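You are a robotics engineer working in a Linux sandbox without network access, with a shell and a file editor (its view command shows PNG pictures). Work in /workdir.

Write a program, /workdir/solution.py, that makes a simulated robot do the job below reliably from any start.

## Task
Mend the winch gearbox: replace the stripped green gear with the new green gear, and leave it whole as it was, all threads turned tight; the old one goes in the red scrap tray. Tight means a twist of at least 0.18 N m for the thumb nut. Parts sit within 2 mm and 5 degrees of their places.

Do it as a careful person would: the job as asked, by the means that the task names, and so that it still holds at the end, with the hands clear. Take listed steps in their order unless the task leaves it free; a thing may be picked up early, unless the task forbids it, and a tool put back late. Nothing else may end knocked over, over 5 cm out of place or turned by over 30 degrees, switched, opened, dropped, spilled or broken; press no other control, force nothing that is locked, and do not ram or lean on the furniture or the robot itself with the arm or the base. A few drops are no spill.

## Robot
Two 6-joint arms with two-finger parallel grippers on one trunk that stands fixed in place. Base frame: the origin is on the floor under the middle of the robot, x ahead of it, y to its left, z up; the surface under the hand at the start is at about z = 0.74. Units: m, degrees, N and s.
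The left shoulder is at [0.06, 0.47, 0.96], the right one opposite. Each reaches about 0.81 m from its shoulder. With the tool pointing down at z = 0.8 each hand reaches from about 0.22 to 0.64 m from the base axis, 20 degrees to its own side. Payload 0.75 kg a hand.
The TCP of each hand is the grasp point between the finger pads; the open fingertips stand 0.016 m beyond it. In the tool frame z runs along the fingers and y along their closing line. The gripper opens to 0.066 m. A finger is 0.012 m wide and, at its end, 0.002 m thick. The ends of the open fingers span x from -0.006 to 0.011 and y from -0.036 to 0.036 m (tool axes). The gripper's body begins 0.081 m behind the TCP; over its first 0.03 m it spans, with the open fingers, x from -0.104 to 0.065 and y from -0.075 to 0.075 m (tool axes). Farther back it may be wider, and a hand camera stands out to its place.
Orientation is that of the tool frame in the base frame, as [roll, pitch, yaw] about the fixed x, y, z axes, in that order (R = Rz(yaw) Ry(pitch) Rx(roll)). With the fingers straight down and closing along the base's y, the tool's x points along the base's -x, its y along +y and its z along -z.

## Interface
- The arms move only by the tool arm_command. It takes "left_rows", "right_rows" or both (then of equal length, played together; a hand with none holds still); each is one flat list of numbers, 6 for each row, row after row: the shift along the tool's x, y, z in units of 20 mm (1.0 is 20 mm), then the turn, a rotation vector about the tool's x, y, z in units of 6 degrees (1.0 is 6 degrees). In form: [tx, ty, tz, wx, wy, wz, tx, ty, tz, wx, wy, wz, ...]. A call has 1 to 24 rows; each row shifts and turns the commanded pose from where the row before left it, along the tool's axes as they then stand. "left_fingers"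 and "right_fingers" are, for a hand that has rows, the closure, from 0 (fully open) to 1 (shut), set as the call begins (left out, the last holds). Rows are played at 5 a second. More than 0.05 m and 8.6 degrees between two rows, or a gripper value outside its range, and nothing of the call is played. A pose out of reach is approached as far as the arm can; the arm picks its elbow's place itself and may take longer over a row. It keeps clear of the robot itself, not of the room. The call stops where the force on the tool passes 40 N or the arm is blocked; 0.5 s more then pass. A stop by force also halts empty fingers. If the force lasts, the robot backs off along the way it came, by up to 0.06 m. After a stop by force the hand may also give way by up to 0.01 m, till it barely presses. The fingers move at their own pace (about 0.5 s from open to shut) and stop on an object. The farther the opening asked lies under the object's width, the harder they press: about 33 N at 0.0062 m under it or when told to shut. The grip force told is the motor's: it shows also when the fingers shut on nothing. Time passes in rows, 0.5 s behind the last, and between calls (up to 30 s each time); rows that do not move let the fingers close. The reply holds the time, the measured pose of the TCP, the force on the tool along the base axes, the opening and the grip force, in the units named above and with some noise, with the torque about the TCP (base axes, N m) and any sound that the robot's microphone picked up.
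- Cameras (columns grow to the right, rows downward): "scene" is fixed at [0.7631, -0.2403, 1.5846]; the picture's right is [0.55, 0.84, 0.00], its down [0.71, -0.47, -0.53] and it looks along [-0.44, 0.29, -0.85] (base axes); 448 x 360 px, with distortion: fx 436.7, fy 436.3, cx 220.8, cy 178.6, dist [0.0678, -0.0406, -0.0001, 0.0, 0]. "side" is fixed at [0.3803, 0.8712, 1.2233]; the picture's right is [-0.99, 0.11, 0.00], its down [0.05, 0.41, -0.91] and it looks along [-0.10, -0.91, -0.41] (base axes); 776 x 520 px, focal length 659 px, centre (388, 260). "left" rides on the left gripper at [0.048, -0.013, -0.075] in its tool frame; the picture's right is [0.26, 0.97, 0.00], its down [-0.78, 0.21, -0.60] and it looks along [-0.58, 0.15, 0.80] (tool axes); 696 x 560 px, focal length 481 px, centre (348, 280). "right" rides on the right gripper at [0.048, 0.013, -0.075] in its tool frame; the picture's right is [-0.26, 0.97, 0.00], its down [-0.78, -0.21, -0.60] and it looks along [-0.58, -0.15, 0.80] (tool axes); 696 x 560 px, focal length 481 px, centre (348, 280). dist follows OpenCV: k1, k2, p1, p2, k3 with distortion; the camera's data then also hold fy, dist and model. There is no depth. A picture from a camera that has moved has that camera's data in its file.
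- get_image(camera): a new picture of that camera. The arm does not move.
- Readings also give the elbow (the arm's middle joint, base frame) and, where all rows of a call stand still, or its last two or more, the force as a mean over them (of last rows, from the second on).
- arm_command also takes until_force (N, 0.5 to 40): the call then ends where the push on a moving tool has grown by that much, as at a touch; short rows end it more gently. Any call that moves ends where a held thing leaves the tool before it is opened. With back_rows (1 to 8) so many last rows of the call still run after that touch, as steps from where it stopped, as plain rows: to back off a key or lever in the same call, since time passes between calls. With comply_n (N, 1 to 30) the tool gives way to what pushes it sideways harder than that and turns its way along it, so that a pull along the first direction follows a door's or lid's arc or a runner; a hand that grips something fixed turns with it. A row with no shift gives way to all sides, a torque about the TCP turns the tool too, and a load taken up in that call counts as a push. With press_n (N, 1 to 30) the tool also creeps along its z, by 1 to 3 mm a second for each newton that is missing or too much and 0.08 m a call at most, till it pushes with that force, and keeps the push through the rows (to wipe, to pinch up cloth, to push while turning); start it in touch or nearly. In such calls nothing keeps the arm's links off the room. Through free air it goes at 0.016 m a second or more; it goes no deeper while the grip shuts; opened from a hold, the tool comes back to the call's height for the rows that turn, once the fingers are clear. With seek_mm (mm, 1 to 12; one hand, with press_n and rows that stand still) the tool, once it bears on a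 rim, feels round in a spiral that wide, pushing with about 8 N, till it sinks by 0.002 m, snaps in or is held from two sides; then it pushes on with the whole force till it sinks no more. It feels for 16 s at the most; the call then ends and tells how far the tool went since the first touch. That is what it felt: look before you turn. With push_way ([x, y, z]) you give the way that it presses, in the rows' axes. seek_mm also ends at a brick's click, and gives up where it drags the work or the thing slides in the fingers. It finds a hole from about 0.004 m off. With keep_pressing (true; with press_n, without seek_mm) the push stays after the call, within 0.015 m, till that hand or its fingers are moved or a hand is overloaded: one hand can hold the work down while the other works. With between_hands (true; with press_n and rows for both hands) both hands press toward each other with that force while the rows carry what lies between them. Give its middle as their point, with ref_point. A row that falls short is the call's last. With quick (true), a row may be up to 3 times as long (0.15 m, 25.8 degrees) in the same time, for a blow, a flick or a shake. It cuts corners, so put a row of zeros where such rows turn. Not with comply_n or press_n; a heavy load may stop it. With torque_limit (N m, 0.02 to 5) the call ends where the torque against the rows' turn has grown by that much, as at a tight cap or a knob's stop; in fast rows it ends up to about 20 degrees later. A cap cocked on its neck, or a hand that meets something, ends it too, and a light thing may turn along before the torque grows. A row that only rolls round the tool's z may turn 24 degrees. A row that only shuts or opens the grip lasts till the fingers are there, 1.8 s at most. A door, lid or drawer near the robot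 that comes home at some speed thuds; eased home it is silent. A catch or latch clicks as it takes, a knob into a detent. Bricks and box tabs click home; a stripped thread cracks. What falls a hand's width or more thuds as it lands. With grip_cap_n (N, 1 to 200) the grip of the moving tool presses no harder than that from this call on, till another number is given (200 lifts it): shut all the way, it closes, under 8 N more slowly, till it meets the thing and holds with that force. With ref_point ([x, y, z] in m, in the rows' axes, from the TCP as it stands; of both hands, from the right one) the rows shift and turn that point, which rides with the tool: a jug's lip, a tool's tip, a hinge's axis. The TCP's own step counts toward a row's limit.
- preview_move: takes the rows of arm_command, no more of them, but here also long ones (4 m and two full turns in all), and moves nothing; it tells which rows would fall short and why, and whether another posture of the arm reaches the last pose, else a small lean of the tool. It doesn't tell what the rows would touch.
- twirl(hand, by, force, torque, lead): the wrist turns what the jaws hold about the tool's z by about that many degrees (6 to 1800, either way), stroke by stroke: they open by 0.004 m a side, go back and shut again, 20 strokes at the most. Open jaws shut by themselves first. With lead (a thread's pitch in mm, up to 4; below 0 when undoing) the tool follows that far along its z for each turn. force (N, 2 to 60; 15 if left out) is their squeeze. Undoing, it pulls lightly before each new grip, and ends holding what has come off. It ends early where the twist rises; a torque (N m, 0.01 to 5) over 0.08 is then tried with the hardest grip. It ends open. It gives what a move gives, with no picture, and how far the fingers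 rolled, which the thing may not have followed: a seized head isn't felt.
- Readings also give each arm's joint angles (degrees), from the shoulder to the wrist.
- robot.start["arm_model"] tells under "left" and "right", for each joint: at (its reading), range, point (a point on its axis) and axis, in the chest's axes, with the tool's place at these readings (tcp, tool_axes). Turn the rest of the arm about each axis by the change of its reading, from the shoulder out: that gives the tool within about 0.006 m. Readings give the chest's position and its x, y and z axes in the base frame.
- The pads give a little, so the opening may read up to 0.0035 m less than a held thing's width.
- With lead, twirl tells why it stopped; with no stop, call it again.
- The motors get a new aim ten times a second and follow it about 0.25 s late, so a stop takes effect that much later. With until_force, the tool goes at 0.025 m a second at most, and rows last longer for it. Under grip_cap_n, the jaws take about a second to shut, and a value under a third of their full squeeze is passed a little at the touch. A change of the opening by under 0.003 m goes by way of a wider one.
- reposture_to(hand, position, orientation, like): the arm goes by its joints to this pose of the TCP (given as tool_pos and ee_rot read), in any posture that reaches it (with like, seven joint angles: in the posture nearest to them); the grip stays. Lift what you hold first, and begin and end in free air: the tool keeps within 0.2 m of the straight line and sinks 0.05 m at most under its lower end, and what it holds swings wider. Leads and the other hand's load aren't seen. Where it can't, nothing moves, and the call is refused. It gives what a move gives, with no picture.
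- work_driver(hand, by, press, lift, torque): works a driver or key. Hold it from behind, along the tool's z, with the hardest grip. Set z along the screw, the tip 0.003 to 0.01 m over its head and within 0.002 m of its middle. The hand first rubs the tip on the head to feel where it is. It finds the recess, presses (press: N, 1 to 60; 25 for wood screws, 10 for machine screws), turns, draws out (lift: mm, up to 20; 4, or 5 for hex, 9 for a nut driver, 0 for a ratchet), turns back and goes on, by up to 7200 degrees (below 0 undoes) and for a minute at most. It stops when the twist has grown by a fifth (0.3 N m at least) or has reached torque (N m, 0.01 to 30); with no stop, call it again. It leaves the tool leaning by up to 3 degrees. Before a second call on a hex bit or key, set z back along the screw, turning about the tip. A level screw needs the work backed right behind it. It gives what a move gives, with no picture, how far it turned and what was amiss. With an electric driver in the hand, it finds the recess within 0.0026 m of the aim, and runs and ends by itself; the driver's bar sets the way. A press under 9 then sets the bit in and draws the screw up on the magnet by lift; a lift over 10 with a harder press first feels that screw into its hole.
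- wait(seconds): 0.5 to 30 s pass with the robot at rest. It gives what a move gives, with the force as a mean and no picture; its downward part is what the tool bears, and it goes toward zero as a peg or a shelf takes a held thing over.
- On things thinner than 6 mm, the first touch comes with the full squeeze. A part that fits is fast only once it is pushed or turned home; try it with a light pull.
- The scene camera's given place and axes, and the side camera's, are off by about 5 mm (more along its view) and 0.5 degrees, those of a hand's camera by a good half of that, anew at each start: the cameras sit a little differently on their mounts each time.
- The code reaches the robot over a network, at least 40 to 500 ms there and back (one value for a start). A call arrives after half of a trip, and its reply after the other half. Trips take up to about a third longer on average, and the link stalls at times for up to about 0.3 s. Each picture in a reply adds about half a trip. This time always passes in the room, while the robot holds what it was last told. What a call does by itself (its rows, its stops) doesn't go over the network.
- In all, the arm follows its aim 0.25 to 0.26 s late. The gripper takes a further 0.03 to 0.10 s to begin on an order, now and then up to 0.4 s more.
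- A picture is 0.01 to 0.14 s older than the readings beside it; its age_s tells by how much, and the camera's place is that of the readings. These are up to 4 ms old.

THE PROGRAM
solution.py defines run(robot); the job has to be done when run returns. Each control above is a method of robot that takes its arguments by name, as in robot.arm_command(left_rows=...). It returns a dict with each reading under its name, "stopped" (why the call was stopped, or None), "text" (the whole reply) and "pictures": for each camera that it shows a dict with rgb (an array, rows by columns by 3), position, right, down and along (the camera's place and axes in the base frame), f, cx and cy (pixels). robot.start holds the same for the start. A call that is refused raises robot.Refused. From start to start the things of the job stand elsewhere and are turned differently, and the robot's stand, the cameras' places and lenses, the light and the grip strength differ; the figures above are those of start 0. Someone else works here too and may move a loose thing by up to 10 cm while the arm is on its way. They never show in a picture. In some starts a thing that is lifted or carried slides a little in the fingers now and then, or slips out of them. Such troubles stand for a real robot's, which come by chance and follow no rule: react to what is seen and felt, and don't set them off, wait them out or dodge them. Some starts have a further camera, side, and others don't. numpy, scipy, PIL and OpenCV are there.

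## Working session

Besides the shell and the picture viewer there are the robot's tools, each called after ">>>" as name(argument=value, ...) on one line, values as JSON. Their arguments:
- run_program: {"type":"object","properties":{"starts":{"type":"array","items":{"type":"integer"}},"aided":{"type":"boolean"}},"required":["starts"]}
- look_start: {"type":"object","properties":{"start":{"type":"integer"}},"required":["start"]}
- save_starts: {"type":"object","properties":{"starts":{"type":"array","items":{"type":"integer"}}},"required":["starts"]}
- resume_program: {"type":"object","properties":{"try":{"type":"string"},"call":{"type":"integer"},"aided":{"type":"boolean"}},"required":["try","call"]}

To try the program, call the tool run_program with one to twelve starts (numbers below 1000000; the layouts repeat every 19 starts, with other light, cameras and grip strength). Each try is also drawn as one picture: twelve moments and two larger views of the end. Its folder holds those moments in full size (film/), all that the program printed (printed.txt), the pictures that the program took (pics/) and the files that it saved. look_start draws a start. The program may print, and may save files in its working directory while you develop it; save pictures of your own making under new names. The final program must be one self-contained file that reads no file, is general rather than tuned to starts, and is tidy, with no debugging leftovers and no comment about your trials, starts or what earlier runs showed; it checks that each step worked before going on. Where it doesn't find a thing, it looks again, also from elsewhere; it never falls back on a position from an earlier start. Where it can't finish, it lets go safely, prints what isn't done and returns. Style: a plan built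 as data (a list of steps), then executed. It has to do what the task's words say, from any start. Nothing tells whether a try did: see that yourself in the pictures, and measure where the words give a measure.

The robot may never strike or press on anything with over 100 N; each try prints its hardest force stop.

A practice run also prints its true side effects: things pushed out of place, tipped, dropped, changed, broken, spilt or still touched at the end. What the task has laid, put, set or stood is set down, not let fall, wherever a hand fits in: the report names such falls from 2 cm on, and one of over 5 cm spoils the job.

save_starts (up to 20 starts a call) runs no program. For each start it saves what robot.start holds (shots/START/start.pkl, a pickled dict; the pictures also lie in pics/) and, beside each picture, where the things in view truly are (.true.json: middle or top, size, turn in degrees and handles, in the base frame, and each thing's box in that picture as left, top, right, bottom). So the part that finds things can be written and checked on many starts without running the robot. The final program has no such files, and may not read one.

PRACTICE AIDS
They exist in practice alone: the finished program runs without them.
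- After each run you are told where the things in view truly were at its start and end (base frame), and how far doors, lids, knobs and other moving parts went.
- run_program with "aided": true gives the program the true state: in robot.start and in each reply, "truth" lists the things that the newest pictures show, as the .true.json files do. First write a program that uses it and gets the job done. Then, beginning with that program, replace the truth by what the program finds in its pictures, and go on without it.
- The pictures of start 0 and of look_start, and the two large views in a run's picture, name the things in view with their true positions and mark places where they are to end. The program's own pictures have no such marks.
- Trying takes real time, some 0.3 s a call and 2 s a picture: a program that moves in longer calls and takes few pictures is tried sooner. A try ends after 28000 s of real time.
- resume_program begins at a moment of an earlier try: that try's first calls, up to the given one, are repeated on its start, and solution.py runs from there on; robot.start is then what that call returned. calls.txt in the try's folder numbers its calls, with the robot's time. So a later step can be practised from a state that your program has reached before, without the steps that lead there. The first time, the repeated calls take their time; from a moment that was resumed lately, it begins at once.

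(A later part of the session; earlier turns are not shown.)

```bash
cd /workdir && cat src/30_vision*
```

```text
# ---------------------------------------------------------------- pictures

def edge_field(tones, valid):
    """The direction of the edges at each pixel, as the cosine and sine of twice its angle."""
    gx, gy = (cv2.Sobel(tones, -1, 1 - k, k) / 8 for k in (0, 1))
    xx, yy, xy = (gx * gx).sum(2), (gy * gy).sum(2), (gx * gy).sum(2)
    return (np.dstack([xx - yy, 2 * xy]) * (valid / (xx + yy + 0.035 ** 2))[..., None]).astype(np.float32)


def edge_stencil(pixels, normals, size):
    """The like of edge_field for edge points of a shape."""
    stencil, cells = np.zeros((size[1], size[0], 2), np.float32), np.round(pixels).astype(int)
    np.add.at(stencil, (cells[:, 1], cells[:, 0]),
              np.c_[normals[:, 0] ** 2 - normals[:, 1] ** 2, 2 * normals[:, 0] * normals[:, 1]] / len(cells))
    return cv2.GaussianBlur(stencil, (0, 0), 0.8)


class View:
    """A picture with its camera's pose; free marks the pixels that the fingers do not cover."""
    HUES = {"red": (-22, 9), "orange": (10, 36), "green": (85, 168), "blue": (205, 245)}

    def __init__(self, picture):
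        self.rgb = np.ascontiguousarray(picture["rgb"])
        self.height, self.width = self.rgb.shape[:2]
        self.focal = np.array([picture["f"], picture.get("fy", picture["f"])])
        self.middle = np.array([picture["cx"], picture["cy"]]) - 0.5
        self.dist = np.asarray(picture.get("dist", np.zeros(5)), float)
        axes = Rotation.from_matrix(np.c_[picture["right"], picture["down"], picture["along"]]).as_matrix()
        self.pose = frame(axes, 1000 * np.asarray(picture["position"]))
        self.smooth = cv2.GaussianBlur(self.rgb.astype(np.float32), (0, 0), 0.9)
        mix = np.array([[1 / 3, 1 / 3, 1 / 3], [1.2, -1.2, 0], [-0.5, -0.5, 1]], np.float32)
        self.tones = cv2.transform(np.log(self.smooth + 18), mix)
        self.slopes = [cv2.Sobel(self.tones, -1, 1 - k, k) / 8 for k in (0, 1)]
        self.free = np.ones((self.height, self.width), np.uint8)
        self.field = None

    def pixels(self, points):
        """Pixels of points that are given in the camera's frame."""
        flat = points[..., :2] / np.maximum(points[..., 2:], 1.0)
        if self.dist.any():
            square = np.minimum((flat ** 2).sum(-1, keepdims=True), 1.0)
            flat = flat * (1 + square * (self.dist[0] + square * (self.dist[1] + square * self.dist[4])))
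        return flat * self.focal + self.middle

    def on_plane(self, pixel, height):
        """The point at that height which the pixel shows."""
        way = self.pose[:3, :3] @ np.r_[(pixel - self.middle) / self.focal, 1]
        return self.pose[:3, 3] + way * (height - self.pose[2, 3]) / min(way[2], -0.05)

    def shows(self, pixels):
        cells = np.round(pixels).astype(int)
        inside = ((cells > 3) & (cells < (self.width - 4, self.height - 4))).all(-1)
        inside[inside] = self.free[cells[inside][:, 1], cells[inside][:, 0]] > 0
        return inside

    def cover(self, points):
        """Marks the hull of these points of the camera's frame as not free."""
        hull = cv2.convexHull(np.clip(self.pixels(points), -4000, 4000).astype(np.int32))
        cv2.fillConvexPoly(self.free, hull, 0)

    def mask_fingers(self, tool_in_camera, opening):
        for side in (-1, 1):
            tip, root = finger_corners(side, opening)
            self.cover(apply(tool_in_camera, np.vstack([tip, root, root + 0.45 * (root - tip)])))
            knuckle = [(x, side * (opening / 2 + y), z) for x, z in ((-24, -35), (26, -37), (-24, -62), (29, -62))
                       for y in (-3, 45)]
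            self.cover(apply(tool_in_camera, knuckle))
        self.free = cv2.erode(self.free, np.ones((9, 9), np.uint8))

    def colour(self, name):
        """The pixels of that colour; black is what is much darker than the table."""
        if name == "black":
            grey = self.smooth.mean(2)
            laid, seen = self.from_above(grey, np.arange(300.0, 520, 8), np.arange(-600.0, 600, 8), TABLE)
            return (grey < 0.62 * np.percentile(laid[seen] if seen.any() else grey, 60)) & (self.free > 0)
        hue, saturation, value = cv2.split(cv2.cvtColor(self.smooth / 255, cv2.COLOR_RGB2HSV))
        low, high = self.HUES[name]
        least = 0.28 if name == "green" else 0.45
        return ((hue - low) % 360 < high - low) & (saturation > least) & (value > 0.09) & (self.free > 0)

    def from_above(self, image, xs, ys, height):
        """The image laid out on a level grid (rows along x), and which cells the picture shows."""
        grid = np.stack(np.broadcast_arrays(xs[:, None], ys[None], height), -1)
        points = apply(inv(self.pose), grid)
        pixels = self.pixels(points)
        seen = self.shows(pixels) & (points[..., 2] > 20)
        return cv2.remap(image.astype(np.float32), pixels.astype(np.float32), None, cv2.INTER_LINEAR), seen

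    def edge_strength(self, pixels, normals):
        """The slope across the wanted direction at rows of pixels, and how much it is an edge of that direction."""
        along_x, along_y = (cv2.remap(s, pixels.astype(np.float32), None, cv2.INTER_LINEAR) for s in self.slopes)
        a, b = normals[:, None, None, 0], normals[:, None, None, 1]
        across = np.linalg.norm(along_x * a + along_y * b, axis=2)
        aside = np.linalg.norm(along_x * b - along_y * a, axis=2)
        return across, across ** 2 / (across ** 2 + 3 * aside ** 2 + 1e-9) * across / (across + 0.03)

    def find_edges(self, pixels, normals, reach):
        """How far along each normal the likeliest edge lies, and how clear it is."""
        step = 0.5 if reach < 2.4 else 1.0
        offsets = np.arange(-max(3, int(2.5 * reach)), max(3, int(2.5 * reach)) + 0.01, step)
        slope, clear = self.edge_strength(pixels[:, None] + offsets[:, None] * normals[:, None], normals)
        clear[:, [0, -1]] = 0
        clear[:, 1:-1] *= (slope[:, 1:-1] >= slope[:, :-2]) & (slope[:, 1:-1] > slope[:, 2:])
        best = np.clip((clear * np.exp(-0.5 * (offsets / reach) ** 2)).argmax(1), 1, len(offsets) - 2)
        row = np.arange(len(pixels))
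        before, at, after = slope[row, best - 1], slope[row, best], slope[row, best + 1]
        fine = np.clip(0.5 * (before - after) / np.minimum(before - 2 * at + after, -1e-9), -1, 1)
        return offsets[best] + step * fine, clear[row, best]

    def best_shift(self, pixels, normals, reach):
        """The shift of at most reach pixels that lays these edges best on the picture's, and its score."""
        if self.field is None:
            self.field = edge_field(cv2.GaussianBlur(self.tones, (0, 0), 1.4)[::2, ::2], self.free[::2, ::2])
        cells, half = np.round(pixels / 2).astype(int), int(reach / 2) + 1
        low, high = cells.min(0) - 2, cells.max(0) + 3
        move = np.array([[1.0, 0, half - low[0]], [0, 1.0, half - low[1]]])
        window = cv2.warpAffine(self.field, move, tuple(int(n) for n in high - low + 2 * half))
        match = cv2.matchTemplate(window, edge_stencil(cells - low, normals, high - low), cv2.TM_CCORR)
        _, score, _, corner = cv2.minMaxLoc(match)
        return 2.0 * (np.array(corner) - half), score


class Fit:
    """Lays the edges of parts on a picture by one rigid motion.

    group and others are lists of (part, pose in the camera's frame); the others only hide things.
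    doubt is the covariance of the motion about pivot, in the camera's frame.
    """

    def __init__(self, view, group, others, pivot, doubt):
        self.view, self.group, self.others, self.pivot, self.doubt = view, group, others, pivot, doubt
        self.motion, self.score, self.count, self.information = np.eye(4), 0.0, 0, np.zeros((6, 6))

    def hidden(self, points, motion, skip=None):
        hit = np.zeros(len(points), bool)
        for part, pose in [(part, motion @ pose) for part, pose in self.group] + self.others:
            back = inv(pose)
            local = apply(back, points)
            for solid in part.solids:
                if solid is not skip:
                    hit |= solid.hides(local, back[:3, 3])
        return hit

    def in_view(self, rows, pose, motion, skip=None):
        """Points, tangents and weights of these edge rows, and which of them can be seen."""
        points = apply(pose, rows[:, :3])
        seen = (rows[:, 9] > 0) & (points[:, 2] > 20) & self.view.shows(self.view.pixels(points))
        lifted = points[seen] + 0.25 * rows[seen, 3:6] @ pose[:3, :3].T - 0.1 * unit(points[seen])
        seen[seen] = ~self.hidden(lifted, motion, skip)
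        return np.c_[points, rows[:, 6:9] @ pose[:3, :3].T, rows[:, 9]], seen

    def samples(self, motion, teeth=True):
        found = []
        for part, pose in self.group:
            pose = motion @ pose
            rows = np.vstack([s.edges(inv(pose)[:3, 3]) for s in part.solids if teeth or not s.teeth])
            rows, seen = self.in_view(rows, pose, motion)
            found.append(rows[seen])
        return np.vstack(found)

    def project(self, samples, motion=np.eye(4)):
        points = apply(motion, samples[:, :3])
        pixels = self.view.pixels(points)
        along = unit(self.view.pixels(points + 0.1 * samples[:, 3:6] @ motion[:3, :3].T) - pixels)
        return points, pixels, np.c_[along[:, 1], -along[:, 0]]

    def sensitivity(self, points, directions):
        """Pixels moved along the directions for each unit of twist."""
        depth = points[:, 2:]
        shift = self.view.focal[0] * np.c_[directions, -(directions * points[:, :2] / depth).sum(1)] / depth
        return np.c_[shift, np.cross(points - self.pivot, shift)]

    def guesses(self, teeth):
        """The best few motions of a coarse search over the doubt."""
        samples = self.samples(self.motion, teeth)
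        if len(samples) < 15:
            return []
        root = np.linalg.cholesky(self.doubt)
        flow = np.stack([self.sensitivity(samples[:, :3], np.tile(way, (len(samples), 1))) @ root for way in np.eye(2)])
        mean = flow.mean(1)
        slide = np.linalg.pinv(mean)
        rest = (flow @ (np.eye(6) - slide @ mean)).reshape(-1, 6) / np.sqrt(len(samples))
        _, sizes, modes = np.linalg.svd(rest, full_matrices=False)
        steps = [min(int(2.2 * size / 3.5 + 0.4), most) for size, most in zip(sizes, (4, 3, 1))]
        reach = min(3 * np.linalg.norm(mean, 2) + 3, 130)
        found = []
        for place in itertools.product(*[np.linspace(-2, 2, 2 * n + 1) if n else [0] for n in steps]):
            six = np.array(place) @ modes[:3]
            _, pixels, normals = self.project(samples, twist(root @ six, self.pivot))
            shift, score = self.view.best_shift(pixels, normals, reach)
            six = six + slide @ shift
            found.append((score * np.exp(-0.01 * six @ six), twist(root @ six, self.pivot) @ self.motion))
        return [motion for _, motion in sorted(found, key=lambda item: -item[0])[:3]]

    def refine(self, motion, reaches=(3, 2.2, 1.6, 1.3, 1, 1), teeth=True):
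        """Gives the score, the motion, the number of edge points and their information matrix."""
        prior = np.linalg.inv(self.doubt)
        for turn, reach in enumerate(reaches):
            if turn % 3 == 0:
                samples, base = self.samples(motion, teeth), inv(motion)
                if len(samples) < 15:
                    return 0.0, motion, 0, np.zeros((6, 6))
            points, pixels, normals = self.project(samples, motion @ base)
            offsets, clear = self.view.find_edges(pixels, normals, 1.3 * reach)
            slopes, so_far, step = self.sensitivity(points, normals), untwist(motion, self.pivot), np.zeros(6)
            for _ in range(4):
                weights = clear ** 2 * samples[:, 6] / (1 + ((offsets - slopes @ step) / (0.8 * reach)) ** 2) ** 2
                information = (slopes.T * weights) @ slopes
                step = np.linalg.solve(information + prior, (slopes.T * weights) @ offsets - prior @ so_far)
            motion = twist(step, self.pivot) @ motion
        score = np.average(clear * np.exp(-0.5 * offsets ** 2), weights=samples[:, 6])
        return score, motion, len(samples), information

    def turn_teeth(self, motion):
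        """Sets the phase of each toothed solid of the group to what the picture shows."""
        for part, pose in self.group:
            pose = motion @ pose
            for solid in (solid for solid in part.solids if solid.teeth):
                phases, rows, trial = solid.phase + np.arange(-6, 6) * 30 / solid.teeth, [], copy.copy(solid)
                for phase in phases:
                    trial.set_phase(phase)
                    rows.append(trial.edges(inv(pose)[:3, 3])[:len(trial.points)])
                samples, seen = self.in_view(np.vstack(rows), pose, motion, solid)
                if seen.sum() < 14 * len(phases):
                    continue
                _, pixels, normals = self.project(samples[seen])
                offsets, clear = self.view.find_edges(pixels, normals, 1.5)
                scores = np.zeros(len(seen))
                scores[seen] = clear * np.exp(-0.5 * (offsets / 1.5) ** 2)
                scores = scores.reshape(len(phases), -1).sum(1) / (seen.reshape(len(phases), -1).sum(1) + 5)
                best = scores.argmax()
                before, at, after = scores[best - 1], scores[best], scores[(best + 1) % len(phases)]
                solid.set_phase(phases[best] + 0.5 * (before - after) / min(before - 2 * at + after, -1e-9)
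                                * 30 / solid.teeth)

    def run(self, search=True, teeth=True):
        """Fits the group; with teeth false, the coarse search does not rely on the gears' phases."""
        starts = [self.motion] + (self.guesses(teeth) if search else [])
        tried = [self.refine(motion, teeth=teeth) for motion in starts]
        prior = np.linalg.inv(self.doubt)
        sixes = [untwist(result[1], self.pivot) for result in tried]
        best = np.argmax([result[0] * np.exp(-0.004 * six @ prior @ six) for result, six in zip(tried, sixes)])
        self.turn_teeth(tried[best][1])
        self.score, self.motion, self.count, self.information = self.refine(tried[best][1], (2, 1.5, 1.2, 1, 1))
        return self


def fit_fingers(view, tool_in_camera, opening):
    """The twist of the tool in its own frame that lays the fingers' outlines on the picture, with its information."""
    rows = []
    for side in (-1, 1):
        tip, root = finger_corners(side, opening)
        for a, b, out, shares in ((tip[0], tip[1], UP, np.linspace(0.15, 0.85, 12)),
                                  (tip[0], root[0], -X, np.linspace(0.04, 0.75, 24)),
                                  (tip[2], root[2], side * Y, np.linspace(0.04, 0.75, 24))):
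            rows += [np.r_[a + share * (b - a), unit(b - a), out] for share in shares]
    rows, grey = np.array(rows), view.smooth.mean(2)
    prior, six = np.linalg.inv(spread(3.0, 0.3)), np.zeros(6)

    def pixels_at(motion, offset=0.0):
        return view.pixels(apply(tool_in_camera @ twist(motion, np.zeros(3)), rows[:, :3] + offset))

    for reach in (45, 32, 22, 14, 8, 5, 4):
        pixels = pixels_at(six)
        along = unit(pixels_at(six, 0.1 * rows[:, 3:6]) - pixels)
        normals = np.c_[along[:, 1], -along[:, 0]]
        normals *= np.sign(((pixels_at(six, 0.1 * rows[:, 6:]) - pixels) * normals).sum(1))[:, None]
        offsets = np.arange(-reach, reach + 0.1, 0.5)
        path = (pixels[:, None] + offsets[:, None] * normals[:, None]).astype(np.float32)
        level = cv2.remap(grey, path, None, cv2.INTER_LINEAR, borderMode=cv2.BORDER_REPLICATE)
        rise = 2 * np.gradient(level, axis=1)
        peaks = (rise >= np.roll(rise, 1, 1)) & (rise > np.roll(rise, -1, 1))
        merit = peaks * rise / (np.maximum.accumulate(level, 1) + 10) * np.exp(-0.5 * (offsets / reach) ** 2)
        best, row = np.clip(merit.argmax(1), 1, len(offsets) - 2), np.arange(len(rows))
        before, at, after = rise[row, best - 1], rise[row, best], rise[row, best + 1]
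        found = offsets[best] + np.clip(0.25 * (before - after) / np.minimum(before - 2 * at + after, -1e-9), -0.5, 0.5)
        slopes = np.array([((pixels_at(six + 1e-4 * way) - pixels) * normals).sum(1) / 1e-4 for way in np.eye(6)]).T
        step = np.zeros(6)
        for scale in (1.0, 0.5, 0.25, 0.2):
            weights = (at > 2.5) * view.shows(pixels) / (1 + ((found - slopes @ step) / (scale * reach)) ** 2) ** 2
            information = (slopes.T * weights) @ slopes / 4
            step = np.linalg.solve(information + prior, (slopes.T * weights) @ found / 4 - prior @ six)
        six = six + step
    return six, information, weights.mean()
```

```bash
cd /workdir && cat src/35_find* src/40_arm*
```

```text
# ---------------------------------------------------------------- finding things anywhere in a picture

GRID_X, GRID_Y = np.arange(180.0, 700, 4), np.arange(-760.0, 760, 4)
GRID = np.stack(np.broadcast_arrays(GRID_X[:, None], GRID_Y[None], TABLE), -1)


def ring(x, radius, height, count=8):
    return [np.array([x, 0, height]) + radius * heading(angle) for angle in np.arange(count) * 360 / count]


def blobs(view, colour, height):
    """The patches of a colour on the table as (middle, area in mm2), the largest first."""
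    laid, seen = view.from_above(view.colour(colour), GRID_X, GRID_Y, height)
    mask = cv2.morphologyEx(((laid > 0.4) & seen).astype(np.uint8), cv2.MORPH_CLOSE, np.ones((3, 3), np.uint8))
    _, _, sizes, middles = cv2.connectedComponentsWithStats(mask)
    found = [(np.array([GRID_X[0] + 4 * row, GRID_Y[0] + 4 * column, height]), 16.0 * size[4])
             for size, (column, row) in zip(sizes[1:], middles[1:])]
    return sorted(found, key=lambda blob: -blob[1])


def best_place(view, probes, anchors, reach, yaws):
    """The upright pose near an anchor that suits the probes best, and its score.

    A probe is (image, points, weight): the image is read where the points fall, and is neutral where they are unseen.
    """
    def scores(places, yaws):
        total = np.zeros((len(yaws), len(places)))
        back = inv(view.pose)
        for image, points, weight in probes:
            turned = np.array([apply(upright((0, 0, 0), yaw), points) for yaw in yaws])
            pixels = view.pixels(apply(back, turned[:, None] + places[None, :, None]))
            cells = np.clip(np.round(pixels).astype(int), 0, (view.width - 1, view.height - 1))
            total += weight * np.where(view.shows(pixels), image[cells[..., 1], cells[..., 0]], 0.3).mean(2)
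        return total

    best = (-np.inf, None)
    for anchor in anchors:
        place, around, span = np.r_[anchor[:2], TABLE], np.array(yaws, float), reach
        for turns in (np.arange(-6, 6.1, 1.5), np.arange(-2, 2.1, 0.5), None):
            steps = np.linspace(-span, span, 9)
            places = place + np.array([(x, y, 0) for x in steps for y in steps])
            total = scores(places, around)
            row, column = np.unravel_index(total.argmax(), total.shape)
            place, yaw, span = places[column], around[row], span / 3
            around = None if turns is None else yaw + turns
        best = max(best, (total.max(), upright(place, yaw)), key=lambda item: item[0])
    return best


def find_gearbox(view, parts):
    """The gearbox's pose by its coloured gears on the dark case, or None."""
    def soft(mask):
        return cv2.GaussianBlur(mask.astype(np.float32), (0, 0), 1.2)

    gears = [("orange", -18, 42)] + [(part.colour, part.seat[0, 3], part.seat[2, 3] + 8) for part in parts
                                     if part.mounted and part.colour and part.toothed]
    probes = [(soft(view.colour(colour)), ring(x + 18, 21, height) + ring(x + 18, 12, height), 2 / len(gears))
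              for colour, x, height in gears]
    dark = soft(view.colour("black"))
    inside = [(x + 18, y, 30) for x in (-108, -90, -70, 90, 108) for y in (-33, -24, 24, 33)]
    outside = [(x + 18, y, 15) for x in (-105, -70, 0, 70, 105) for y in (-54, 54)]
    outside += [(x + 18, y, 15) for x in (-130, 130) for y in (-30, 0, 30)]
    probes += [(dark, inside, 1.0), (dark, outside, -0.7)]
    anchors = [middle for middle, area in blobs(view, "orange", TABLE + 48) if 150 < area < 6000][:6]
    score, pose = best_place(view, probes, anchors, 24, range(0, 360, 9))
    say("find gearbox", score)
    return pose @ frame(at=18 * X) if score > 0.8 else None


def find_tray(view):
    """The red scrap tray's pose, or None."""
    red = cv2.GaussianBlur(view.colour("red").astype(np.float32), (0, 0), 1.5)

    def square(half, height):
        return [apply(upright((0, 0, 0), yaw), (half, along, height))
                for yaw in range(0, 360, 90) for along in (-42, -21, 0, 21, 42)]

    probes = [(red, square(55, 29) + square(52, 3) + square(30, 4), 1.0), (red, square(68, 15) + square(76, 15), -1.0)]
    anchors = [middle for middle, area in blobs(view, "red", TABLE + 15) if area > 3000][:3]
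    score, pose = best_place(view, probes, anchors, 54, range(0, 90, 9))
    say("find tray", score)
    return pose if score > 0.3 else None


def find_bar(view, bar):
    """The few poses at which the outline of the bar's top suits the picture best."""
    xs, ys = np.arange(100.0, 720, 2), np.arange(-800.0, 800, 2)
    tones, seen = view.from_above(view.tones, xs, ys, TABLE + bar.height)
    top, left, rows, columns = np.array(cv2.boundingRect(seen.astype(np.uint8)))[[1, 0, 3, 2]]
    field = cv2.copyMakeBorder(edge_field(tones, seen)[top:top + rows, left:left + columns], *[60] * 4, 0)
    outline = np.vstack([np.c_[solid.points, solid.normals] for solid in bar.solids])
    found = []
    for yaw in np.arange(0, 180, 2.0):
        turn = rot(UP * yaw * DEG)[1::-1, :2]
        stencil = edge_stencil(outline[:, :2] @ turn.T / 2 + 60, outline[:, 2:] @ turn.T, (121, 121))
        _, score, _, (column, row) = cv2.minMaxLoc(cv2.matchTemplate(field, stencil, cv2.TM_CCORR))
        found.append((score, upright((xs[top + row], ys[left + column], TABLE), yaw)))
    poses = []
    for _, pose in sorted(found, key=lambda item: -item[0]):
        if all(np.abs(apply(inv(other) @ pose, [(-60, 0, 0), (60, 0, 0)])[:, 1]).max() > 12 for other in poses):
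            poses.append(pose)
    return poses[:4]


def find_table_edge(view, before):
    """Where the table ends toward the robot, given that it reaches at least to x = before."""
    xs = np.arange(max(before, 240.0), 224, -4)
    tones, seen = view.from_above(view.tones, xs, GRID_Y, TABLE)
    steps = [np.linalg.norm(np.median(step[both], 0)) if both.any() else 1.0
             for step, both in zip(tones[2:] - tones[:-2], seen[2:] & seen[:-2])]
    return xs[np.argmax(np.array(steps) >= 0.7 * max(steps))]


def bare_table(view):
    """Which cells of the grid look like bare table, and which the picture shows at all."""
    tones, seen = view.from_above(cv2.GaussianBlur(view.tones, (0, 0), view.width / 500), GRID_X, GRID_Y, TABLE)
    seen = cv2.erode(seen.astype(np.uint8), np.ones((3, 3))) > 0
    strip = seen & (GRID[..., 0] > 300) & (GRID[..., 0] < 520)
    if not strip.any():
        return strip, strip
    off = tones - np.percentile(tones[strip], (60,), axis=0) * (1, 0, 0) - np.median(tones[strip], 0) * (0, 1, 1)
    slope = np.sqrt(sum(cv2.Sobel(tones, -1, 1 - k, k) ** 2 for k in (0, 1)).sum(2)) / 8
    return (off[..., 0] > -0.5) & (np.linalg.norm(off[..., 1:], axis=2) < 0.13) & (slope < 0.06), seen

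# ---------------------------------------------------------------- arms

class Arm:
    """One arm: its calibrated kinematics, and moves that allow for the joints' friction."""
    JOINTS = [0, 1, 3, 4, 5, 6]
    SOFT = np.array([0.36, 0.36, 0.41, 1.5, 0.8, 4.5]) * DEG      # give for each N m
    REACH = 597.0                                                 # from shoulder to wrist, the elbow still bent
    # Calibration: joint offsets, base shift, sag of shoulder and elbow, twist of the camera's mount.
    PRIOR = np.r_[np.array([1.5, 1.0, 1.0, 3.0, 2.0, 3.0]) * DEG, 4, 4, 4, 0.6 * DEG, 0.6 * DEG,
                  3, 3, 3, np.full(3, 0.3 * DEG)]

    def __init__(self, robot, name, values):
        self.robot, self.name, self.values = robot, name, values
        start = robot.start
        model = start["arm_model"][name]
        chest = np.round(1000 * np.asarray(start["chest position"]))
        self.home = np.array(model["at"])[self.JOINTS] * DEG
        self.limits = np.array(model["range"])[self.JOINTS] * DEG
        self.points = 1000 * np.array(model["point"])[self.JOINTS] + chest
        self.axes = unit(np.array(model["axis"])[self.JOINTS])
        self.home_tool = frame(Rotation.from_matrix(np.array(model["tool_axes"]).T).as_matrix(),
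                               1000 * np.array(model["tcp"]) + chest)
        self.shoulder = self.points[1]
        self.side = np.sign(self.shoulder[1])
        self.spin = np.sign(self.axes[5] @ self.home_tool[:3, 2])
        self.mount = inv(self.home_tool) @ View(start["pictures"][name]).pose
        self.nudge = np.zeros(3)
        self.holding = None
        # How far a joint's command must lead it before it moves backward and forward.
        self.band = np.array([[-0.15, -1.05, -0.25, -0.09, -0.14, -0.13], [0.15, 0.5, 0.28, 0.09, 0.1, 0.13]]) * DEG
        self.take(start)
        self.lead = self.felt_lead()

    # ---- kinematics

    def chain(self, angles):
        """The tool's pose for these angles, with a point on each joint's axis and that axis."""
        motion, points, axes = np.eye(4), [], []
        for point, axis, turn in zip(self.points, self.axes, angles - self.home):
            points.append(apply(motion, point))
            axes.append(motion[:3, :3] @ axis)
            motion = motion @ twist(np.r_[0, 0, 0, axis * turn], point)
        return motion @ self.home_tool, np.array(points), np.array(axes)

    def jacobian(self, angles, at=None):
        pose, points, axes = self.chain(angles)
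        return np.vstack([np.cross(axes, (pose[:3, 3] if at is None else at) - points).T, axes.T])

    def loads(self, angles):
        """How far the whole arm's and the forearm's weight hang out, against their usual share."""
        upper, fore = np.sin(angles[1] + 0.2), np.sin(angles[1] + angles[2])
        return np.array([0.6 * upper + 0.4 * fore, fore]) - (0.8, 1.0)

    def true_angles(self, angles):
        return angles + self.values[:6] + np.r_[0, self.values[9:11] * self.loads(angles), 0, 0, 0]

    def tool_at(self, angles):
        return shifted(self.chain(self.true_angles(angles))[0], self.values[6:9] + self.nudge)

    def tool(self):
        """Where the tool truly is."""
        return self.tool_at(self.angles)

    def slopes_at(self, angles, point):
        """The twist about a point for each radian of the joints."""
        return self.jacobian(self.true_angles(angles), point - self.values[6:9])

    def camera_in_tool(self):
        return twist(self.values[11:], np.zeros(3)) @ self.mount

    def camera(self):
        return self.tool() @ self.camera_in_tool()

    def camera_slopes(self, pivot):
        """The camera's twist about pivot for each unit of the calibration values."""
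        tool, joints = self.tool(), self.slopes_at(self.angles, pivot)
        mount = lever(pivot - tool[:3, 3]) @ np.kron(np.eye(2), tool[:3, :3])
        return np.c_[joints, np.eye(6)[:, :3], joints[:, 1:3] * self.loads(self.angles), mount]

    def solve(self, pose, seed=None):
        """The joint readings at which the tool truly has that pose, or None."""
        angles = (self.seed_for(pose) if seed is None else seed).copy()
        for _ in range(60):
            now = self.tool_at(angles)
            error = untwist(pose @ inv(now), now[:3, 3])
            if np.abs(error * (1, 1, 1, 200, 200, 200)).max() < 0.01:
                inside = (angles > self.limits[:, 0] + 2 * DEG).all() and (angles < self.limits[:, 1] - 2 * DEG).all()
                return angles if inside else None
            step = np.linalg.lstsq(self.jacobian(self.true_angles(angles)), error, rcond=None)[0]
            angles += step * min(1, 0.25 / np.abs(step).max())
            angles[2] = max(angles[2], 16 * DEG)
        return None

    def seed_for(self, pose):
        outward = self.outward(pose[:3, 3] - 200 * pose[:3, 2])
        return np.array([-self.side * outward, 25, 80, 0, 70, self.side * self.roll_at(pose)]) * DEG

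    def roll_at(self, pose):
        """How far the hand faces to the left of straight out."""
        return wrap(azimuth(np.cross(pose[:3, 1], UP)) - self.outward(pose[:3, 3]))

    def stretch(self, pose):
        """The distance from the shoulder to the wrist with the tool at that pose."""
        return np.linalg.norm(pose[:3, 3] - 200 * pose[:3, 2] - self.shoulder - self.values[6:9])

    def outward(self, point):
        return azimuth(point - self.shoulder)

    def distance(self, point):
        return np.linalg.norm((point - self.shoulder)[:2])

    def leaning(self, pose, point=TIPS):
        """The pose, leaning outward about a point of the tool as far as it must to be in reach."""
        pivot = apply(pose, point)
        for lean in range(46):
            leant = turned(pose, np.cross(heading(self.outward(pivot)), UP) * lean, pivot)
            if self.stretch(leant) < self.REACH:
                return leant
        raise Trouble(f"{np.round(pivot)} is out of the {self.name} hand's reach")

    def down(self):
        """Straight down, in the axes of the rows."""
        lower = self.angles - np.linalg.solve(self.slopes_at(self.angles, self.tool()[:3, 3]), np.r_[UP, 0, 0, 0])
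        return unit((inv(self.chain(self.angles)[0]) @ self.chain(lower)[0])[:3, 3])

    # ---- readings and pictures

    def take(self, reply):
        """Reads a reply; the rounded joint angles are refined by the tool's pose."""
        read = {key[len(self.name) + 1:]: value for key, value in reply.items() if key.startswith(self.name + "_")}
        pose = frame(Rotation.from_euler("xyz", read["ee_rot"], degrees=True).as_matrix(),
                     1000 * np.array(read["tool_pos"]))
        angles = np.array(read["joint angles"])[self.JOINTS] * DEG
        now, weights = self.chain(angles)[0], 1 / np.repeat([0.1, 0.04 * DEG], 3)
        rows = np.vstack([self.jacobian(angles) * weights[:, None], np.eye(6) / (0.035 * DEG)])
        error = np.r_[untwist(pose @ inv(now), now[:3, 3]) * weights, np.zeros(6)]
        self.angles = angles + np.linalg.lstsq(rows, error, rcond=None)[0]
        self.opening, self.squeeze = 1000 * read["width"], read["finger_force"]
        self.force, self.torque = np.array(read["force"]), np.array(read["ft_torque"])
        self.stopped = reply.get("stopped")

    def felt_lead(self):
        """How far each joint's command lies ahead of the joint, judged by the motors' torque."""
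        _, points, axes = self.chain(self.angles)
        return -self.SOFT * (np.cross(axes, points[4] - points) @ self.force / 1000 + axes @ self.torque)

    def picture(self):
        """A new picture from this hand."""
        return self.place_view(View(self.robot.get_image(camera=self.name)["pictures"][self.name]))

    def place_view(self, view):
        """Gives the view the camera's calibrated pose and masks the fingers."""
        view.pose = self.camera()
        view.free[:] = 1
        view.mask_fingers(inv(self.camera_in_tool()), self.opening)
        return view

    # ---- moves

    def send(self, rows, command, opening=None, **options):
        """Plays rows that end at this joint command; tells whether all were played."""
        if opening is not None:
            options[self.name + "_fingers"] = float(np.clip(1 - opening / 66, 0, 1))
        for first in range(0, len(rows), 24):
            flat = [float(value) for row in rows[first:first + 24] for value in row / (20, 20, 20, *[6 * DEG] * 3)]
            self.take(self.robot.arm_command(**{self.name + "_rows": flat}, **options))
            if self.stopped:
                self.lead = self.felt_lead()
                return False
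        self.lead = command - self.angles
        self.lead += (self.felt_lead() - self.lead) * (0.05, 0.15, 0.1, 0.1, 0.1, 0.3)
        return True

    def play(self, commands, **options):
        """Sends joint commands as rows."""
        poses = [self.chain(command)[0] for command in [self.angles + self.lead] + commands]
        rows = []
        for a, b in zip(poses, poses[1:]):
            whole = untwist(inv(a) @ b, np.zeros(3))
            pieces = int(max(np.linalg.norm(whole[:3]) / 48, np.linalg.norm(whole[3:]) / DEG / 8.4)) + 1
            rows += [np.r_[rot(-whole[3:] * piece / pieces) @ whole[:3], whole[3:]] / pieces for piece in range(pieces)]
        return self.send(rows, commands[-1], **options)

    def follow(self, path, rest=0, push=None, **options):
        """Takes the joints through these angles, leading each by its friction; push is a force that the hand adds."""
        commands, lead, last = [], np.clip(self.lead, *self.band), self.angles
        extra = 0 if push is None else self.SOFT * (push @ self.jacobian(path[-1])[:3]) / 1000
        for angles in path:
            step = angles - last
            way = np.sign(step) * (np.abs(step) > 0.012 * DEG)
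            wanted = np.where(way, np.where(way > 0, self.band[1], self.band[0]), lead)
            if not commands and np.abs(wanted - self.lead).max() > 0.4 * DEG and push is None:
                commands.append(last + wanted)
            commands.append(angles + wanted + extra)
            lead, last = wanted, angles
        done = self.play(commands + commands[-1:] * rest, **options)
        if done and push is None and len(path) > 2:
            steady = np.flatnonzero((path[-1] - path[-3]) * way > 0.8 * DEG)
            sides = (way[steady] > 0).astype(int)
            self.band[sides, steady] += 0.25 * np.clip(self.lead[steady] - self.band[sides, steady], -0.4 * DEG, 0.4 * DEG)
        return done

    def path_to(self, poses, pace, swing=7.0):
        """Joint angles along straight lines through these poses, at up to pace mm and swing degrees a row."""
        path, angles, start = [], self.angles, self.tool()
        for pose in poses:
            end = self.solve(pose)
            if end is None:
                raise Trouble(f"the {self.name} hand cannot reach {np.round(pose[:3, 3])}")
            whole = untwist(pose @ inv(start), start[:3, 3])
            turn = max(np.linalg.norm(whole[3:]), abs(end[5] - angles[5])) / DEG
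            rows = int(1.25 * max(np.linalg.norm(whole[:3]) / pace, turn / swing)) + 1
            shares = np.arange(1, rows + 1) / rows
            for share in 0.5 * shares + 0.25 * (1 - np.cos(np.pi * shares)):
                blend = angles + share * (end - angles)
                solved = self.solve(frame(self.tool_at(blend)[:3, :3], start[:3, 3] + share * whole[:3]), blend)
                path.append(blend if solved is None else solved)
            angles, start = end, pose
        return path

    def go(self, *poses, pace=None, rest=1, **options):
        """Moves through free air."""
        if not self.follow(self.path_to(poses, pace or (22 if self.holding else 36)), rest, **options):
            raise Trouble(f"the {self.name} hand was stopped: {self.stopped}")

    def miss(self, pose, point=TIPS):
        """How far a point of the tool is from where that pose would have it."""
        return apply(pose, point) - apply(self.tool(), point)

    def aim(self, pose, point=TIPS, within=0.8, height=1.5, turn=3.0, tries=4):
        """Corrects what a move left over: sideways and in yaw by the wrist, whose friction is small."""
        for _ in range(tries):
            miss = np.r_[self.miss(pose, point), rotvec((pose @ inv(self.tool()))[:3, :3])[2]]
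            high = abs(miss[2]) > height
            if np.linalg.norm(miss[:2]) < within and not high and abs(miss[3]) < turn * DEG:
                return
            slopes = self.slopes_at(self.angles, apply(self.tool(), point))[[0, 1, 2, 5]]
            rows, joints = ([0, 1, 2, 3], [2, 3, 4, 5]) if high else ([0, 1, 3], [3, 4, 5])
            step = np.zeros(6)
            step[joints] = np.linalg.solve(slopes[rows][:, joints], miss[rows])
            tilted = (self.tool_at(self.angles + step) @ inv(pose))[2, 2] < np.cos(1.2 * DEG)
            self.follow([self.solve(pose, self.angles) if tilted else self.angles + step], rest=1)

    def sink(self, by):
        """Goes slowly down; where something is in the way, the soft joints press on it."""
        self.go(shifted(self.tool(), -UP * by), pace=2.5)

    def press(self, force, turns=(0, 0), point=TIPS, **options):
        """Presses straight down while turning to and fro about the vertical through a point of the tool."""
        down = self.down()
        rows = [float(value) for turn in turns for value in np.r_[0, 0, 0, down * turn / 6]]
        self.take(self.robot.arm_command(**{self.name + "_rows": rows}, press_n=force, push_way=down.tolist(),
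                                         ref_point=(point / 1000).tolist(), **options))
        self.lead = self.felt_lead()

    def turn(self, by, pivot, rise=0.0):
        """Turns the hand to the left about the vertical: by the wrist alone unless the hand leans."""
        start = self.tool()
        if tilt(start, -UP) < 12:
            count, axis = int(abs(by) / 23.5) + 1, -np.eye(6)[5] * by * DEG
            done = self.send([axis / count] * count, self.angles + self.lead + self.spin * axis)
        else:
            path = [self.angles]
            for share in np.linspace(0, 1, int(abs(by) / 6) + 3)[1:]:
                path.append(self.solve(shifted(turned(start, UP * by * share, pivot), UP * rise * share), path[-1]))
                if path[-1] is None:
                    raise Trouble(f"the {self.name} hand cannot swing that far")
            done = self.follow(path[1:])
        if not done:
            raise Trouble(f"the {self.name} hand was stopped: {self.stopped}")

    def fingers(self, opening):
        """Sets the opening and waits for the fingers."""
        self.send([np.zeros(6)], self.angles + self.lead, opening)
```

```bash
cd /workdir && cat src/50_bench* src/60_look*
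```

```text
# ---------------------------------------------------------------- the bench: what is where

class Bench:
    """Knows where the arms and the parts are.

    One Kalman filter holds both arms' calibration and the place (x, y, yaw) of the gearbox, which stands loose.
    """
    SCATTER = spread(0.3, 0.14)       # what the calibration leaves unexplained

    def __init__(self, robot):
        self.robot = robot
        self.state = np.zeros(37)
        self.covariance = np.diag(np.r_[Arm.PRIOR, Arm.PRIOR, 0, 0, 0] ** 2)
        self.slots = {"left": slice(0, 17), "right": slice(17, 34)}
        self.arms = [Arm(robot, name, self.state[slot]) for name, slot in self.slots.items()]
        self.parts = make_parts()
        self.tray = self.parts["scrap tray"]
        self.bare, self.mapped, self.table_edge = np.zeros(GRID.shape[:2]), np.zeros(GRID.shape[:2]), 0.0

    # ---- places

    @property
    def box(self):
        return upright((*self.state[34:36], TABLE), self.state[36] / DEG)

    def seat(self, part):
        return self.box @ part.seat

    def holder(self, part):
        return part.hand.tool() if part.hand else self.box if part.mounted else np.eye(4)

    def pose_of(self, part):
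        return self.holder(part) @ part.place

    def put(self, part, pose, hand=None, mounted=False):
        """Notes where a part is and what it moves with."""
        for arm in self.arms:
            arm.holding = part if arm is hand else None if arm.holding is part else arm.holding
        part.hand, part.mounted = hand, mounted
        part.place = inv(self.holder(part)) @ pose

    def off_seat(self, part):
        """The part's pose against its seat."""
        return inv(self.seat(part)) @ self.pose_of(part)

    def rise(self, part):
        return self.off_seat(part)[2, 3]

    def known(self, but=None):
        return [part for part in self.parts.values() if part.place is not None and part is not but]

    def nearest_arm(self, pose):
        return min(self.arms, key=lambda arm: arm.distance(pose[:3, 3]))

    # ---- the filter

    def doubt_box(self, shift, turn):
        self.covariance[34:, 34:] += np.diag([shift, shift, turn * DEG]) ** 2

    def update(self, mismatch, noise):
        """Iterated Kalman update; mismatch() gives measured minus expected, and its slopes by the state."""
        before = self.state.copy()
        for _ in range(3):
            error, slopes = mismatch()
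            gain = self.covariance @ slopes.T @ np.linalg.inv(slopes @ self.covariance @ slopes.T + noise)
            self.state[:] = before + gain @ (error + slopes @ (self.state - before))
        kept = np.eye(37) - gain @ slopes
        self.covariance = kept @ self.covariance @ kept.T + gain @ noise @ gain.T

    def learn_mount(self, arm, view):
        """Finds how the camera sits on the gripper from the fingers' outlines."""
        view.free[:] = 1
        six, information, share = fit_fingers(view, inv(arm.mount), arm.opening)
        say("mount", arm.name, six[:3], "share %.2f" % share)
        if share > 0.45:
            noise = np.linalg.inv(information + np.diag([0.01] * 3 + [100] * 3)) + spread(0.15, 0.05)
            self.update(lambda: (-six - arm.values[11:], np.eye(37)[self.slots[arm.name]][11:]), 3 * noise)

    def sight_slopes(self, arm, pivot):
        """The camera's twist against the gearbox for each unit of the state."""
        slopes = np.zeros((6, 37))
        slopes[:, self.slots[arm.name]] = arm.camera_slopes(pivot)
        slopes[:, 34:] = -lever(pivot - self.box[:3, 3])[:, [0, 1, 5]]
        return slopes

    # ---- reading pictures

    def in_camera(self, view, parts):
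        return [(part, inv(view.pose) @ self.pose_of(part)) for part in parts]

    def sight(self, arm, view, without=None):
        """Fits the gearbox in a hand's picture and updates the filter; tells whether it was seen well."""
        fixed = [part for part in self.known(without) if part.mounted]
        others = [part for part in self.known() if part.hand is arm or part is without]
        along = np.clip(apply(inv(self.box), arm.tool()[:3, 3])[0], -100, 100)
        pivot, axes = apply(self.box, (along, 0, 80)), np.kron(np.eye(2), view.pose[:3, :3])
        slopes = self.sight_slopes(arm, pivot)
        doubt = axes.T @ (slopes @ self.covariance @ slopes.T + 4 * self.SCATTER) @ axes
        fit = Fit(view, self.in_camera(view, fixed), self.in_camera(view, others), apply(inv(view.pose), pivot), doubt)
        fit.run()
        note("sight " + arm.name, view, fit, untwist(view.pose @ inv(fit.motion) @ inv(view.pose), pivot))
        if fit.score < 0.3 or fit.count < 50:
            return False
        seen = inv(self.box) @ view.pose @ inv(fit.motion)
        noise = np.linalg.inv(axes @ fit.information @ axes.T / 4 + 1e-6 * np.eye(6)) + self.SCATTER

        def mismatch():
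            return untwist(self.box @ seen @ inv(arm.camera()), pivot), self.sight_slopes(arm, pivot)

        arm.nudge = np.zeros(3)
        error = mismatch()[0]
        surprise = error @ np.linalg.solve(slopes @ self.covariance @ slopes.T + noise, error)
        say("      surprise %.1f" % surprise, "box", self.state[34:36], "%.1f" % (self.state[36] / DEG))
        if surprise > 80:
            return False
        self.update(mismatch, noise)
        arm.nudge = (self.SCATTER @ np.linalg.solve(noise, mismatch()[0]))[:3]
        arm.place_view(view)
        return True

    def measure(self, view, part, guess, shift, turn):
        """Fits one part near a guess of its pose; gives the pose and how well it suits the picture."""
        pose = inv(view.pose) @ guess
        others = [other for other in self.known(part) if other.seat is not None]
        pivot, doubt = apply(pose, UP * part.height / 2), spread(shift, turn, pose[:3, :3])
        fit = Fit(view, [(part, pose)], self.in_camera(view, others), pivot, doubt).run(teeth=False)
        found = view.pose @ fit.motion @ pose
        note("measure " + part.name, view, fit, untwist(found @ inv(guess), apply(guess, UP * part.height / 2)))
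        return found, fit.score * min(fit.count / 40, 1)

    def search(self, view, part, near):
        """Looks for a loose part all over a hand's picture; gives its pose or None."""
        if part.round:
            size = np.pi * part.radius ** 2
            guesses = [upright(middle - UP * part.height / 3) for middle, area
                       in blobs(view, part.colour, TABLE + part.height / 3) if 0.3 * size < area < 3 * size]
        else:
            guesses = find_bar(view, part)
        twins = [self.pose_of(other) for other in self.known(part) if other.width == part.width]
        guesses = [guess for guess in guesses if all(apart(guess, twin) > part.radius for twin in twins)]
        for guess in sorted(guesses, key=lambda guess: apart(guess, near))[:5]:
            pose = self.measure(view, part, guess, 7, 9 if part.round else 2)[0]
            pose, score = self.measure(view, part, pose, 2, 4 if part.round else 1)
            if score > 0.27 and abs(pose[2, 3] - TABLE - 12) < 25:
                return pose
        return None

    def map_table(self, view):
        bare, seen = bare_table(view)
        self.bare += bare * seen
        self.mapped += seen
        note_map(self, view, bare, seen)

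    # ---- choosing grips and spots

    def awkwardness(self, arm, part, tools, rise):
        """For each pose of the tool, how hard it is to hold a part there and rise higher; inf if out of reach."""
        stretches = np.array([max(arm.stretch(tool), arm.stretch(shifted(tool, UP * rise))) for tool in tools])
        rolls = np.abs([arm.roll_at(tool) for tool in tools])
        costs = rolls / 45 + np.maximum(stretches - 578, 0) / 5 + np.array([tilt(tool, -UP) for tool in tools]) / 8
        costs[(stretches > arm.REACH - 3) | (rolls > 140)] = np.inf
        usable = np.isfinite(costs)
        if usable.any():
            hand = hand_points(part.width + 14)
            points = np.vstack([apply(tool, hand) for tool in np.array(tools)[usable]])
            for other in self.known(part):
                gaps = other.gap(apply(inv(self.pose_of(other)), points)).reshape(-1, len(hand)).min(1)
                costs[usable] += np.maximum(8 - gaps, 0) ** 2 / 10
            costs[usable] += np.maximum(TABLE + 2 - points[:, 2].reshape(-1, len(hand)).min(1), 0) ** 2
        return costs

    def headroom(self, part, pose):
        """How far above that pose the hand must be able to take the part."""
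        return part.post - part.seat[2, 3] + 25 if apart(pose, self.seat(part)) < 5 else 30

    def choose_grip(self, arm, part, poses, leans=range(0, 28, 3)):
        """The grip on a part at the first pose that serves the others too, and its cost."""
        best = (np.inf, None)
        for lean in leans:
            if lean / 6 < best[0]:
                grips = [part.grip(yaw, lean) for yaw in part.yaws]
                costs = [self.awkwardness(arm, part, [pose @ grip for grip in grips], self.headroom(part, pose))
                         for pose in poses]
                best = min(best, (lean / 6 + np.min(costs, 1).sum(), grips[costs[0].argmin()]), key=lambda b: b[0])
        return best

    def choose_yaw(self, part, pose):
        """The turn about its own axis at which the held part is best brought to that pose."""
        turns = [upright((0, 0, 0), yaw) for yaw in part.yaws]
        tools = [pose @ turn @ inv(part.place) for turn in turns]
        costs = self.awkwardness(part.hand, part, tools, self.headroom(part, pose) - 15)
        if np.isinf(costs.min()):
            raise Trouble(f"the {part.name} does not get there as it is held")
        return turns[costs.argmin()]

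    def free_spots(self, part, arms):
        """Poses on the bare table, with room round them and handy for these arms, the best first."""
        free = (self.bare > 0.55 * self.mapped) & (GRID[..., 0] > self.table_edge)
        gaps = {other: other.gap(apply(inv(self.pose_of(other)), GRID.reshape(-1, 3))).reshape(free.shape)
                for other in self.known(part)}
        gaps[self.tray] = np.abs(apply(inv(self.tray.place), GRID)).max(2) - 60
        free &= np.min(list(gaps.values()), 0) > 4
        room = 4 * cv2.distanceTransform(np.pad(free, 1).astype(np.uint8), cv2.DIST_L2, 3)[1:-1, 1:-1]
        from_box = gaps[self.parts["case"]]
        costs = from_box / 120 + np.maximum(80 - from_box, 0) / 15 + np.maximum(300 - GRID[..., 0], 0) / 15
        costs += np.maximum(GRID[..., 0] - self.table_edge - 130, 0) * np.abs(GRID[..., 1]) / 10000
        for arm in arms:
            distance = np.linalg.norm((GRID - arm.shoulder)[..., :2], axis=2)
            costs += (np.maximum(distance - 480, 0) / 70) ** 2 + np.maximum(290 - distance, 0) / 12
        spots = []
        for yaw in (0,) if part.round else range(0, 180, 15):
            line = np.zeros((61, 61), np.uint8)
            end = np.round(heading(yaw)[1::-1] * (0 if part.round else part.length / 4)).astype(int)
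            cv2.line(line, (30 - end).tolist(), (30 + end).tolist(), 1)
            space = cv2.erode(room, line, borderValue=0) - part.radius
            total = np.where(space > 10, costs + np.maximum(55 - space, 0) / 8, np.inf)[::4, ::4].ravel()
            spots += [(total[cell], upright(GRID[::4, ::4].reshape(-1, 3)[cell], yaw))
                      for cell in total.argsort()[:30] if np.isfinite(total[cell])]
        return [spot for _, spot in sorted(spots, key=lambda item: item[0])]

# ---------------------------------------------------------------- getting about and looking

class Lookout(Bench):
    """Moves the hands about and keeps the bench up to date by looking."""
    CARRY = TABLE + 114.0             # height of the lowest point of the hand and its load on the way

    def raised(self, arm, pose):
        """The pose, lifted to carrying height if it is lower."""
        points = np.vstack([TIPS] + ([apply(arm.holding.place, arm.holding.corners)] if arm.holding else []))
        return shifted(pose, UP * max(self.CARRY - apply(pose, points)[:, 2].min(), 0))

    def park(self, arm):
        spot = frame(hand_down(0), arm.shoulder + (250, 0, 50))
        if np.linalg.norm((arm.tool() - spot)[:3, 3]) > 40:
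            self.travel(arm, spot, alone=False)

    def travel(self, arm, pose, alone=True, **options):
        """Takes the hand to a pose: up, across and down, the other hand being out of the way."""
        for other in self.arms:
            if alone and other is not arm:
                self.park(other)
        now, way = arm.tool(), []
        if apart(pose, now) > 15 or np.linalg.norm(rotvec((pose @ inv(now))[:3, :3])) > 12 * DEG:
            way = [arm.leaning(self.raised(arm, end)) for end in (now, pose)
                   if self.raised(arm, end)[2, 3] > end[2, 3] + 4]
        arm.go(*way, pose, **options)

    def view_of(self, arm, point, distance=280, turn=0.0, lean=0.0):
        """Takes a picture in which the point lies between the fingertips."""
        straight = hand_down(arm.outward(point) + turn, lean)
        axis = np.cross(heading(arm.outward(point)), UP) * DEG
        for extra in range(0, 50, 2):
            rotation = rot(axis * extra) @ straight
            way = rot(axis * extra / 2) @ straight @ unit(np.array([-0.5, 0.14 * arm.side, 0.86]))
            pose = self.raised(arm, frame(rotation, point - distance * way - rotation @ arm.mount[:3, 3]))
            if arm.stretch(pose) < arm.REACH - 8:
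                break
        self.travel(arm, pose, opening=None if arm.holding else 66)
        return arm.picture()

    def fixed_views(self):
        """New pictures from the cameras that stand in the room."""
        for name in ("scene", "side"):
            if name in self.robot.start["pictures"]:
                yield View(self.robot.get_image(camera=name)["pictures"][name])

    def overviews(self):
        """Pictures of the whole table, the cheapest first."""
        yield from self.fixed_views()
        for arm in self.arms:
            self.park(arm)
        yield from self.fixed_views()
        for aside in (60, 260, 460):
            for arm in self.arms:
                yield self.view_of(arm, np.array([400, aside * arm.side, TABLE]), 380)

    def find_box(self, arm=None):
        """Finds the gearbox anew."""
        for view in self.overviews():
            pose = find_gearbox(view, self.parts.values())
            for _ in range(2):
                if pose is not None:
                    self.state[34:] = *pose[:2, 3], azimuth(pose[:3, 0]) * DEG
                    self.covariance[34:], self.covariance[:, 34:] = 0, 0
                    self.doubt_box(14, 6)
                    viewer = arm or self.nearest_arm(pose)
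                    close = self.view_of(viewer, apply(pose, UP * 60), 260)
                    if self.sight(viewer, close):
                        return
                    pose = find_gearbox(close, self.parts.values())
        raise Trouble("the gearbox is not to be seen")

    def look(self, arm, without=None):
        """Takes a picture at the gearbox and brings its place up to date."""
        view = arm.picture()
        for shift, turn in ((1.5, 0.7), (8, 4)):
            self.doubt_box(shift, turn)
            if self.sight(arm, view, without):
                return view
        self.find_box(arm)
        raise Trouble("the gearbox had to be found again")

    def calibrate(self, arm):
        """Gets to know an arm by looking at the gearbox from several sides."""
        good = 0
        for along, distance, turn, lean in ((0, 250, 0, 0), (-50, 200, 60, 12), (50, 200, -60, 12), (0, 180, 0, 0),
                                            (0, 220, 30, 0), (0, 220, -30, 0)):
            if good < 4:
                view = self.view_of(arm, apply(self.box, (along, 0, 70)), distance, turn, lean)
                self.learn_mount(arm, view)
                good += self.sight(arm, arm.place_view(view))
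                self.map_table(view)
        if good < 3:
            self.find_box()
            raise Trouble(f"the {arm.name} camera does not show the gearbox well")

    def find_scrap_tray(self):
        for view in self.overviews():
            self.tray.place = find_tray(view)
            if self.tray.place is not None:
                return
        raise Trouble("the scrap tray is not to be seen")

    def survey(self):
        """Finds the gearbox, the tray and the bare table, and calibrates the arms."""
        for arm in self.arms:
            self.learn_mount(arm, View(self.robot.start["pictures"][arm.name]))
        self.find_box()
        self.find_scrap_tray()
        for arm in sorted(self.arms, key=lambda arm: arm.distance(self.box[:3, 3])):
            self.calibrate(arm)
            for aside in (140, 330, 500):
                self.map_table(self.view_of(arm, np.array([390, aside * arm.side, TABLE]), 360))
        standing = np.vstack([apply(self.pose_of(part), part.corners) for part in (self.parts["case"], self.tray)])
        self.table_edge = find_table_edge(View(self.robot.start["pictures"]["scene"]), standing[:, 0].min())

    def likely_places(self, part):
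        """Where to look for a loose part, the likeliest first."""
        if part.place is not None:
            yield part.place
        if part.toothed:
            for view in self.fixed_views():
                for middle, area in blobs(view, part.colour, TABLE + 15)[:4]:
                    if 500 < area < 6000 and apart(upright(middle), self.box) > 70 and all(
                            apart(upright(middle), self.pose_of(other)) > 50
                            for other in self.known(part) if other.colour == part.colour):
                        yield upright(middle - UP * 15)
        if part.place is not None:
            for angle in range(0, 360, 90):
                yield shifted(part.place, 110 * heading(angle))
        for aside in (80, -80, 240, -240, 400, -400, 560, -560):
            yield upright((400, aside, TABLE))

    def locate(self, part):
        """Finds a loose part with a hand's camera."""
        for near in self.likely_places(part):
            at = np.r_[max(near[0, 3], 300), near[1, 3], TABLE]
            pose = self.search(self.view_of(self.nearest_arm(near), at), part, near)
            if pose is not None:
                return self.put(part, pose)
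        raise Trouble(f"the {part.name} is not to be seen")

    def check_hold(self, part, view):
        """Measures how a part sits in the fingers."""
        arm = part.hand
        if arm.opening < part.width - 5:
            raise Trouble(f"the {part.name} is not in the fingers")
        for shift, turn in ((1.5, 2.5), (4, 8)):
            pose, score = self.measure(view, part, self.pose_of(part), shift, turn)
            if score > 0.3:
                self.put(part, pose, arm)
                say("      in hand", part.place[:3, 3], part.place[:3, 2] / DEG, "open %.1f" % arm.opening, rel(self, part))
                return
        raise Trouble(f"the {part.name} does not show in the fingers")

    def check_mounted(self, part, view):
        """Measures how a part sits in the gearbox; tells whether it is on its post."""
        pose, score = self.measure(view, part, self.pose_of(part), (1, 1, 2.5), 1.5)
        found = score > 0.25 and apart(pose, self.seat(part)) < 3
        self.put(part, pose if found else self.pose_of(part), mounted=found)
        say("      mounted", found, rel(self, part))
        return found
```

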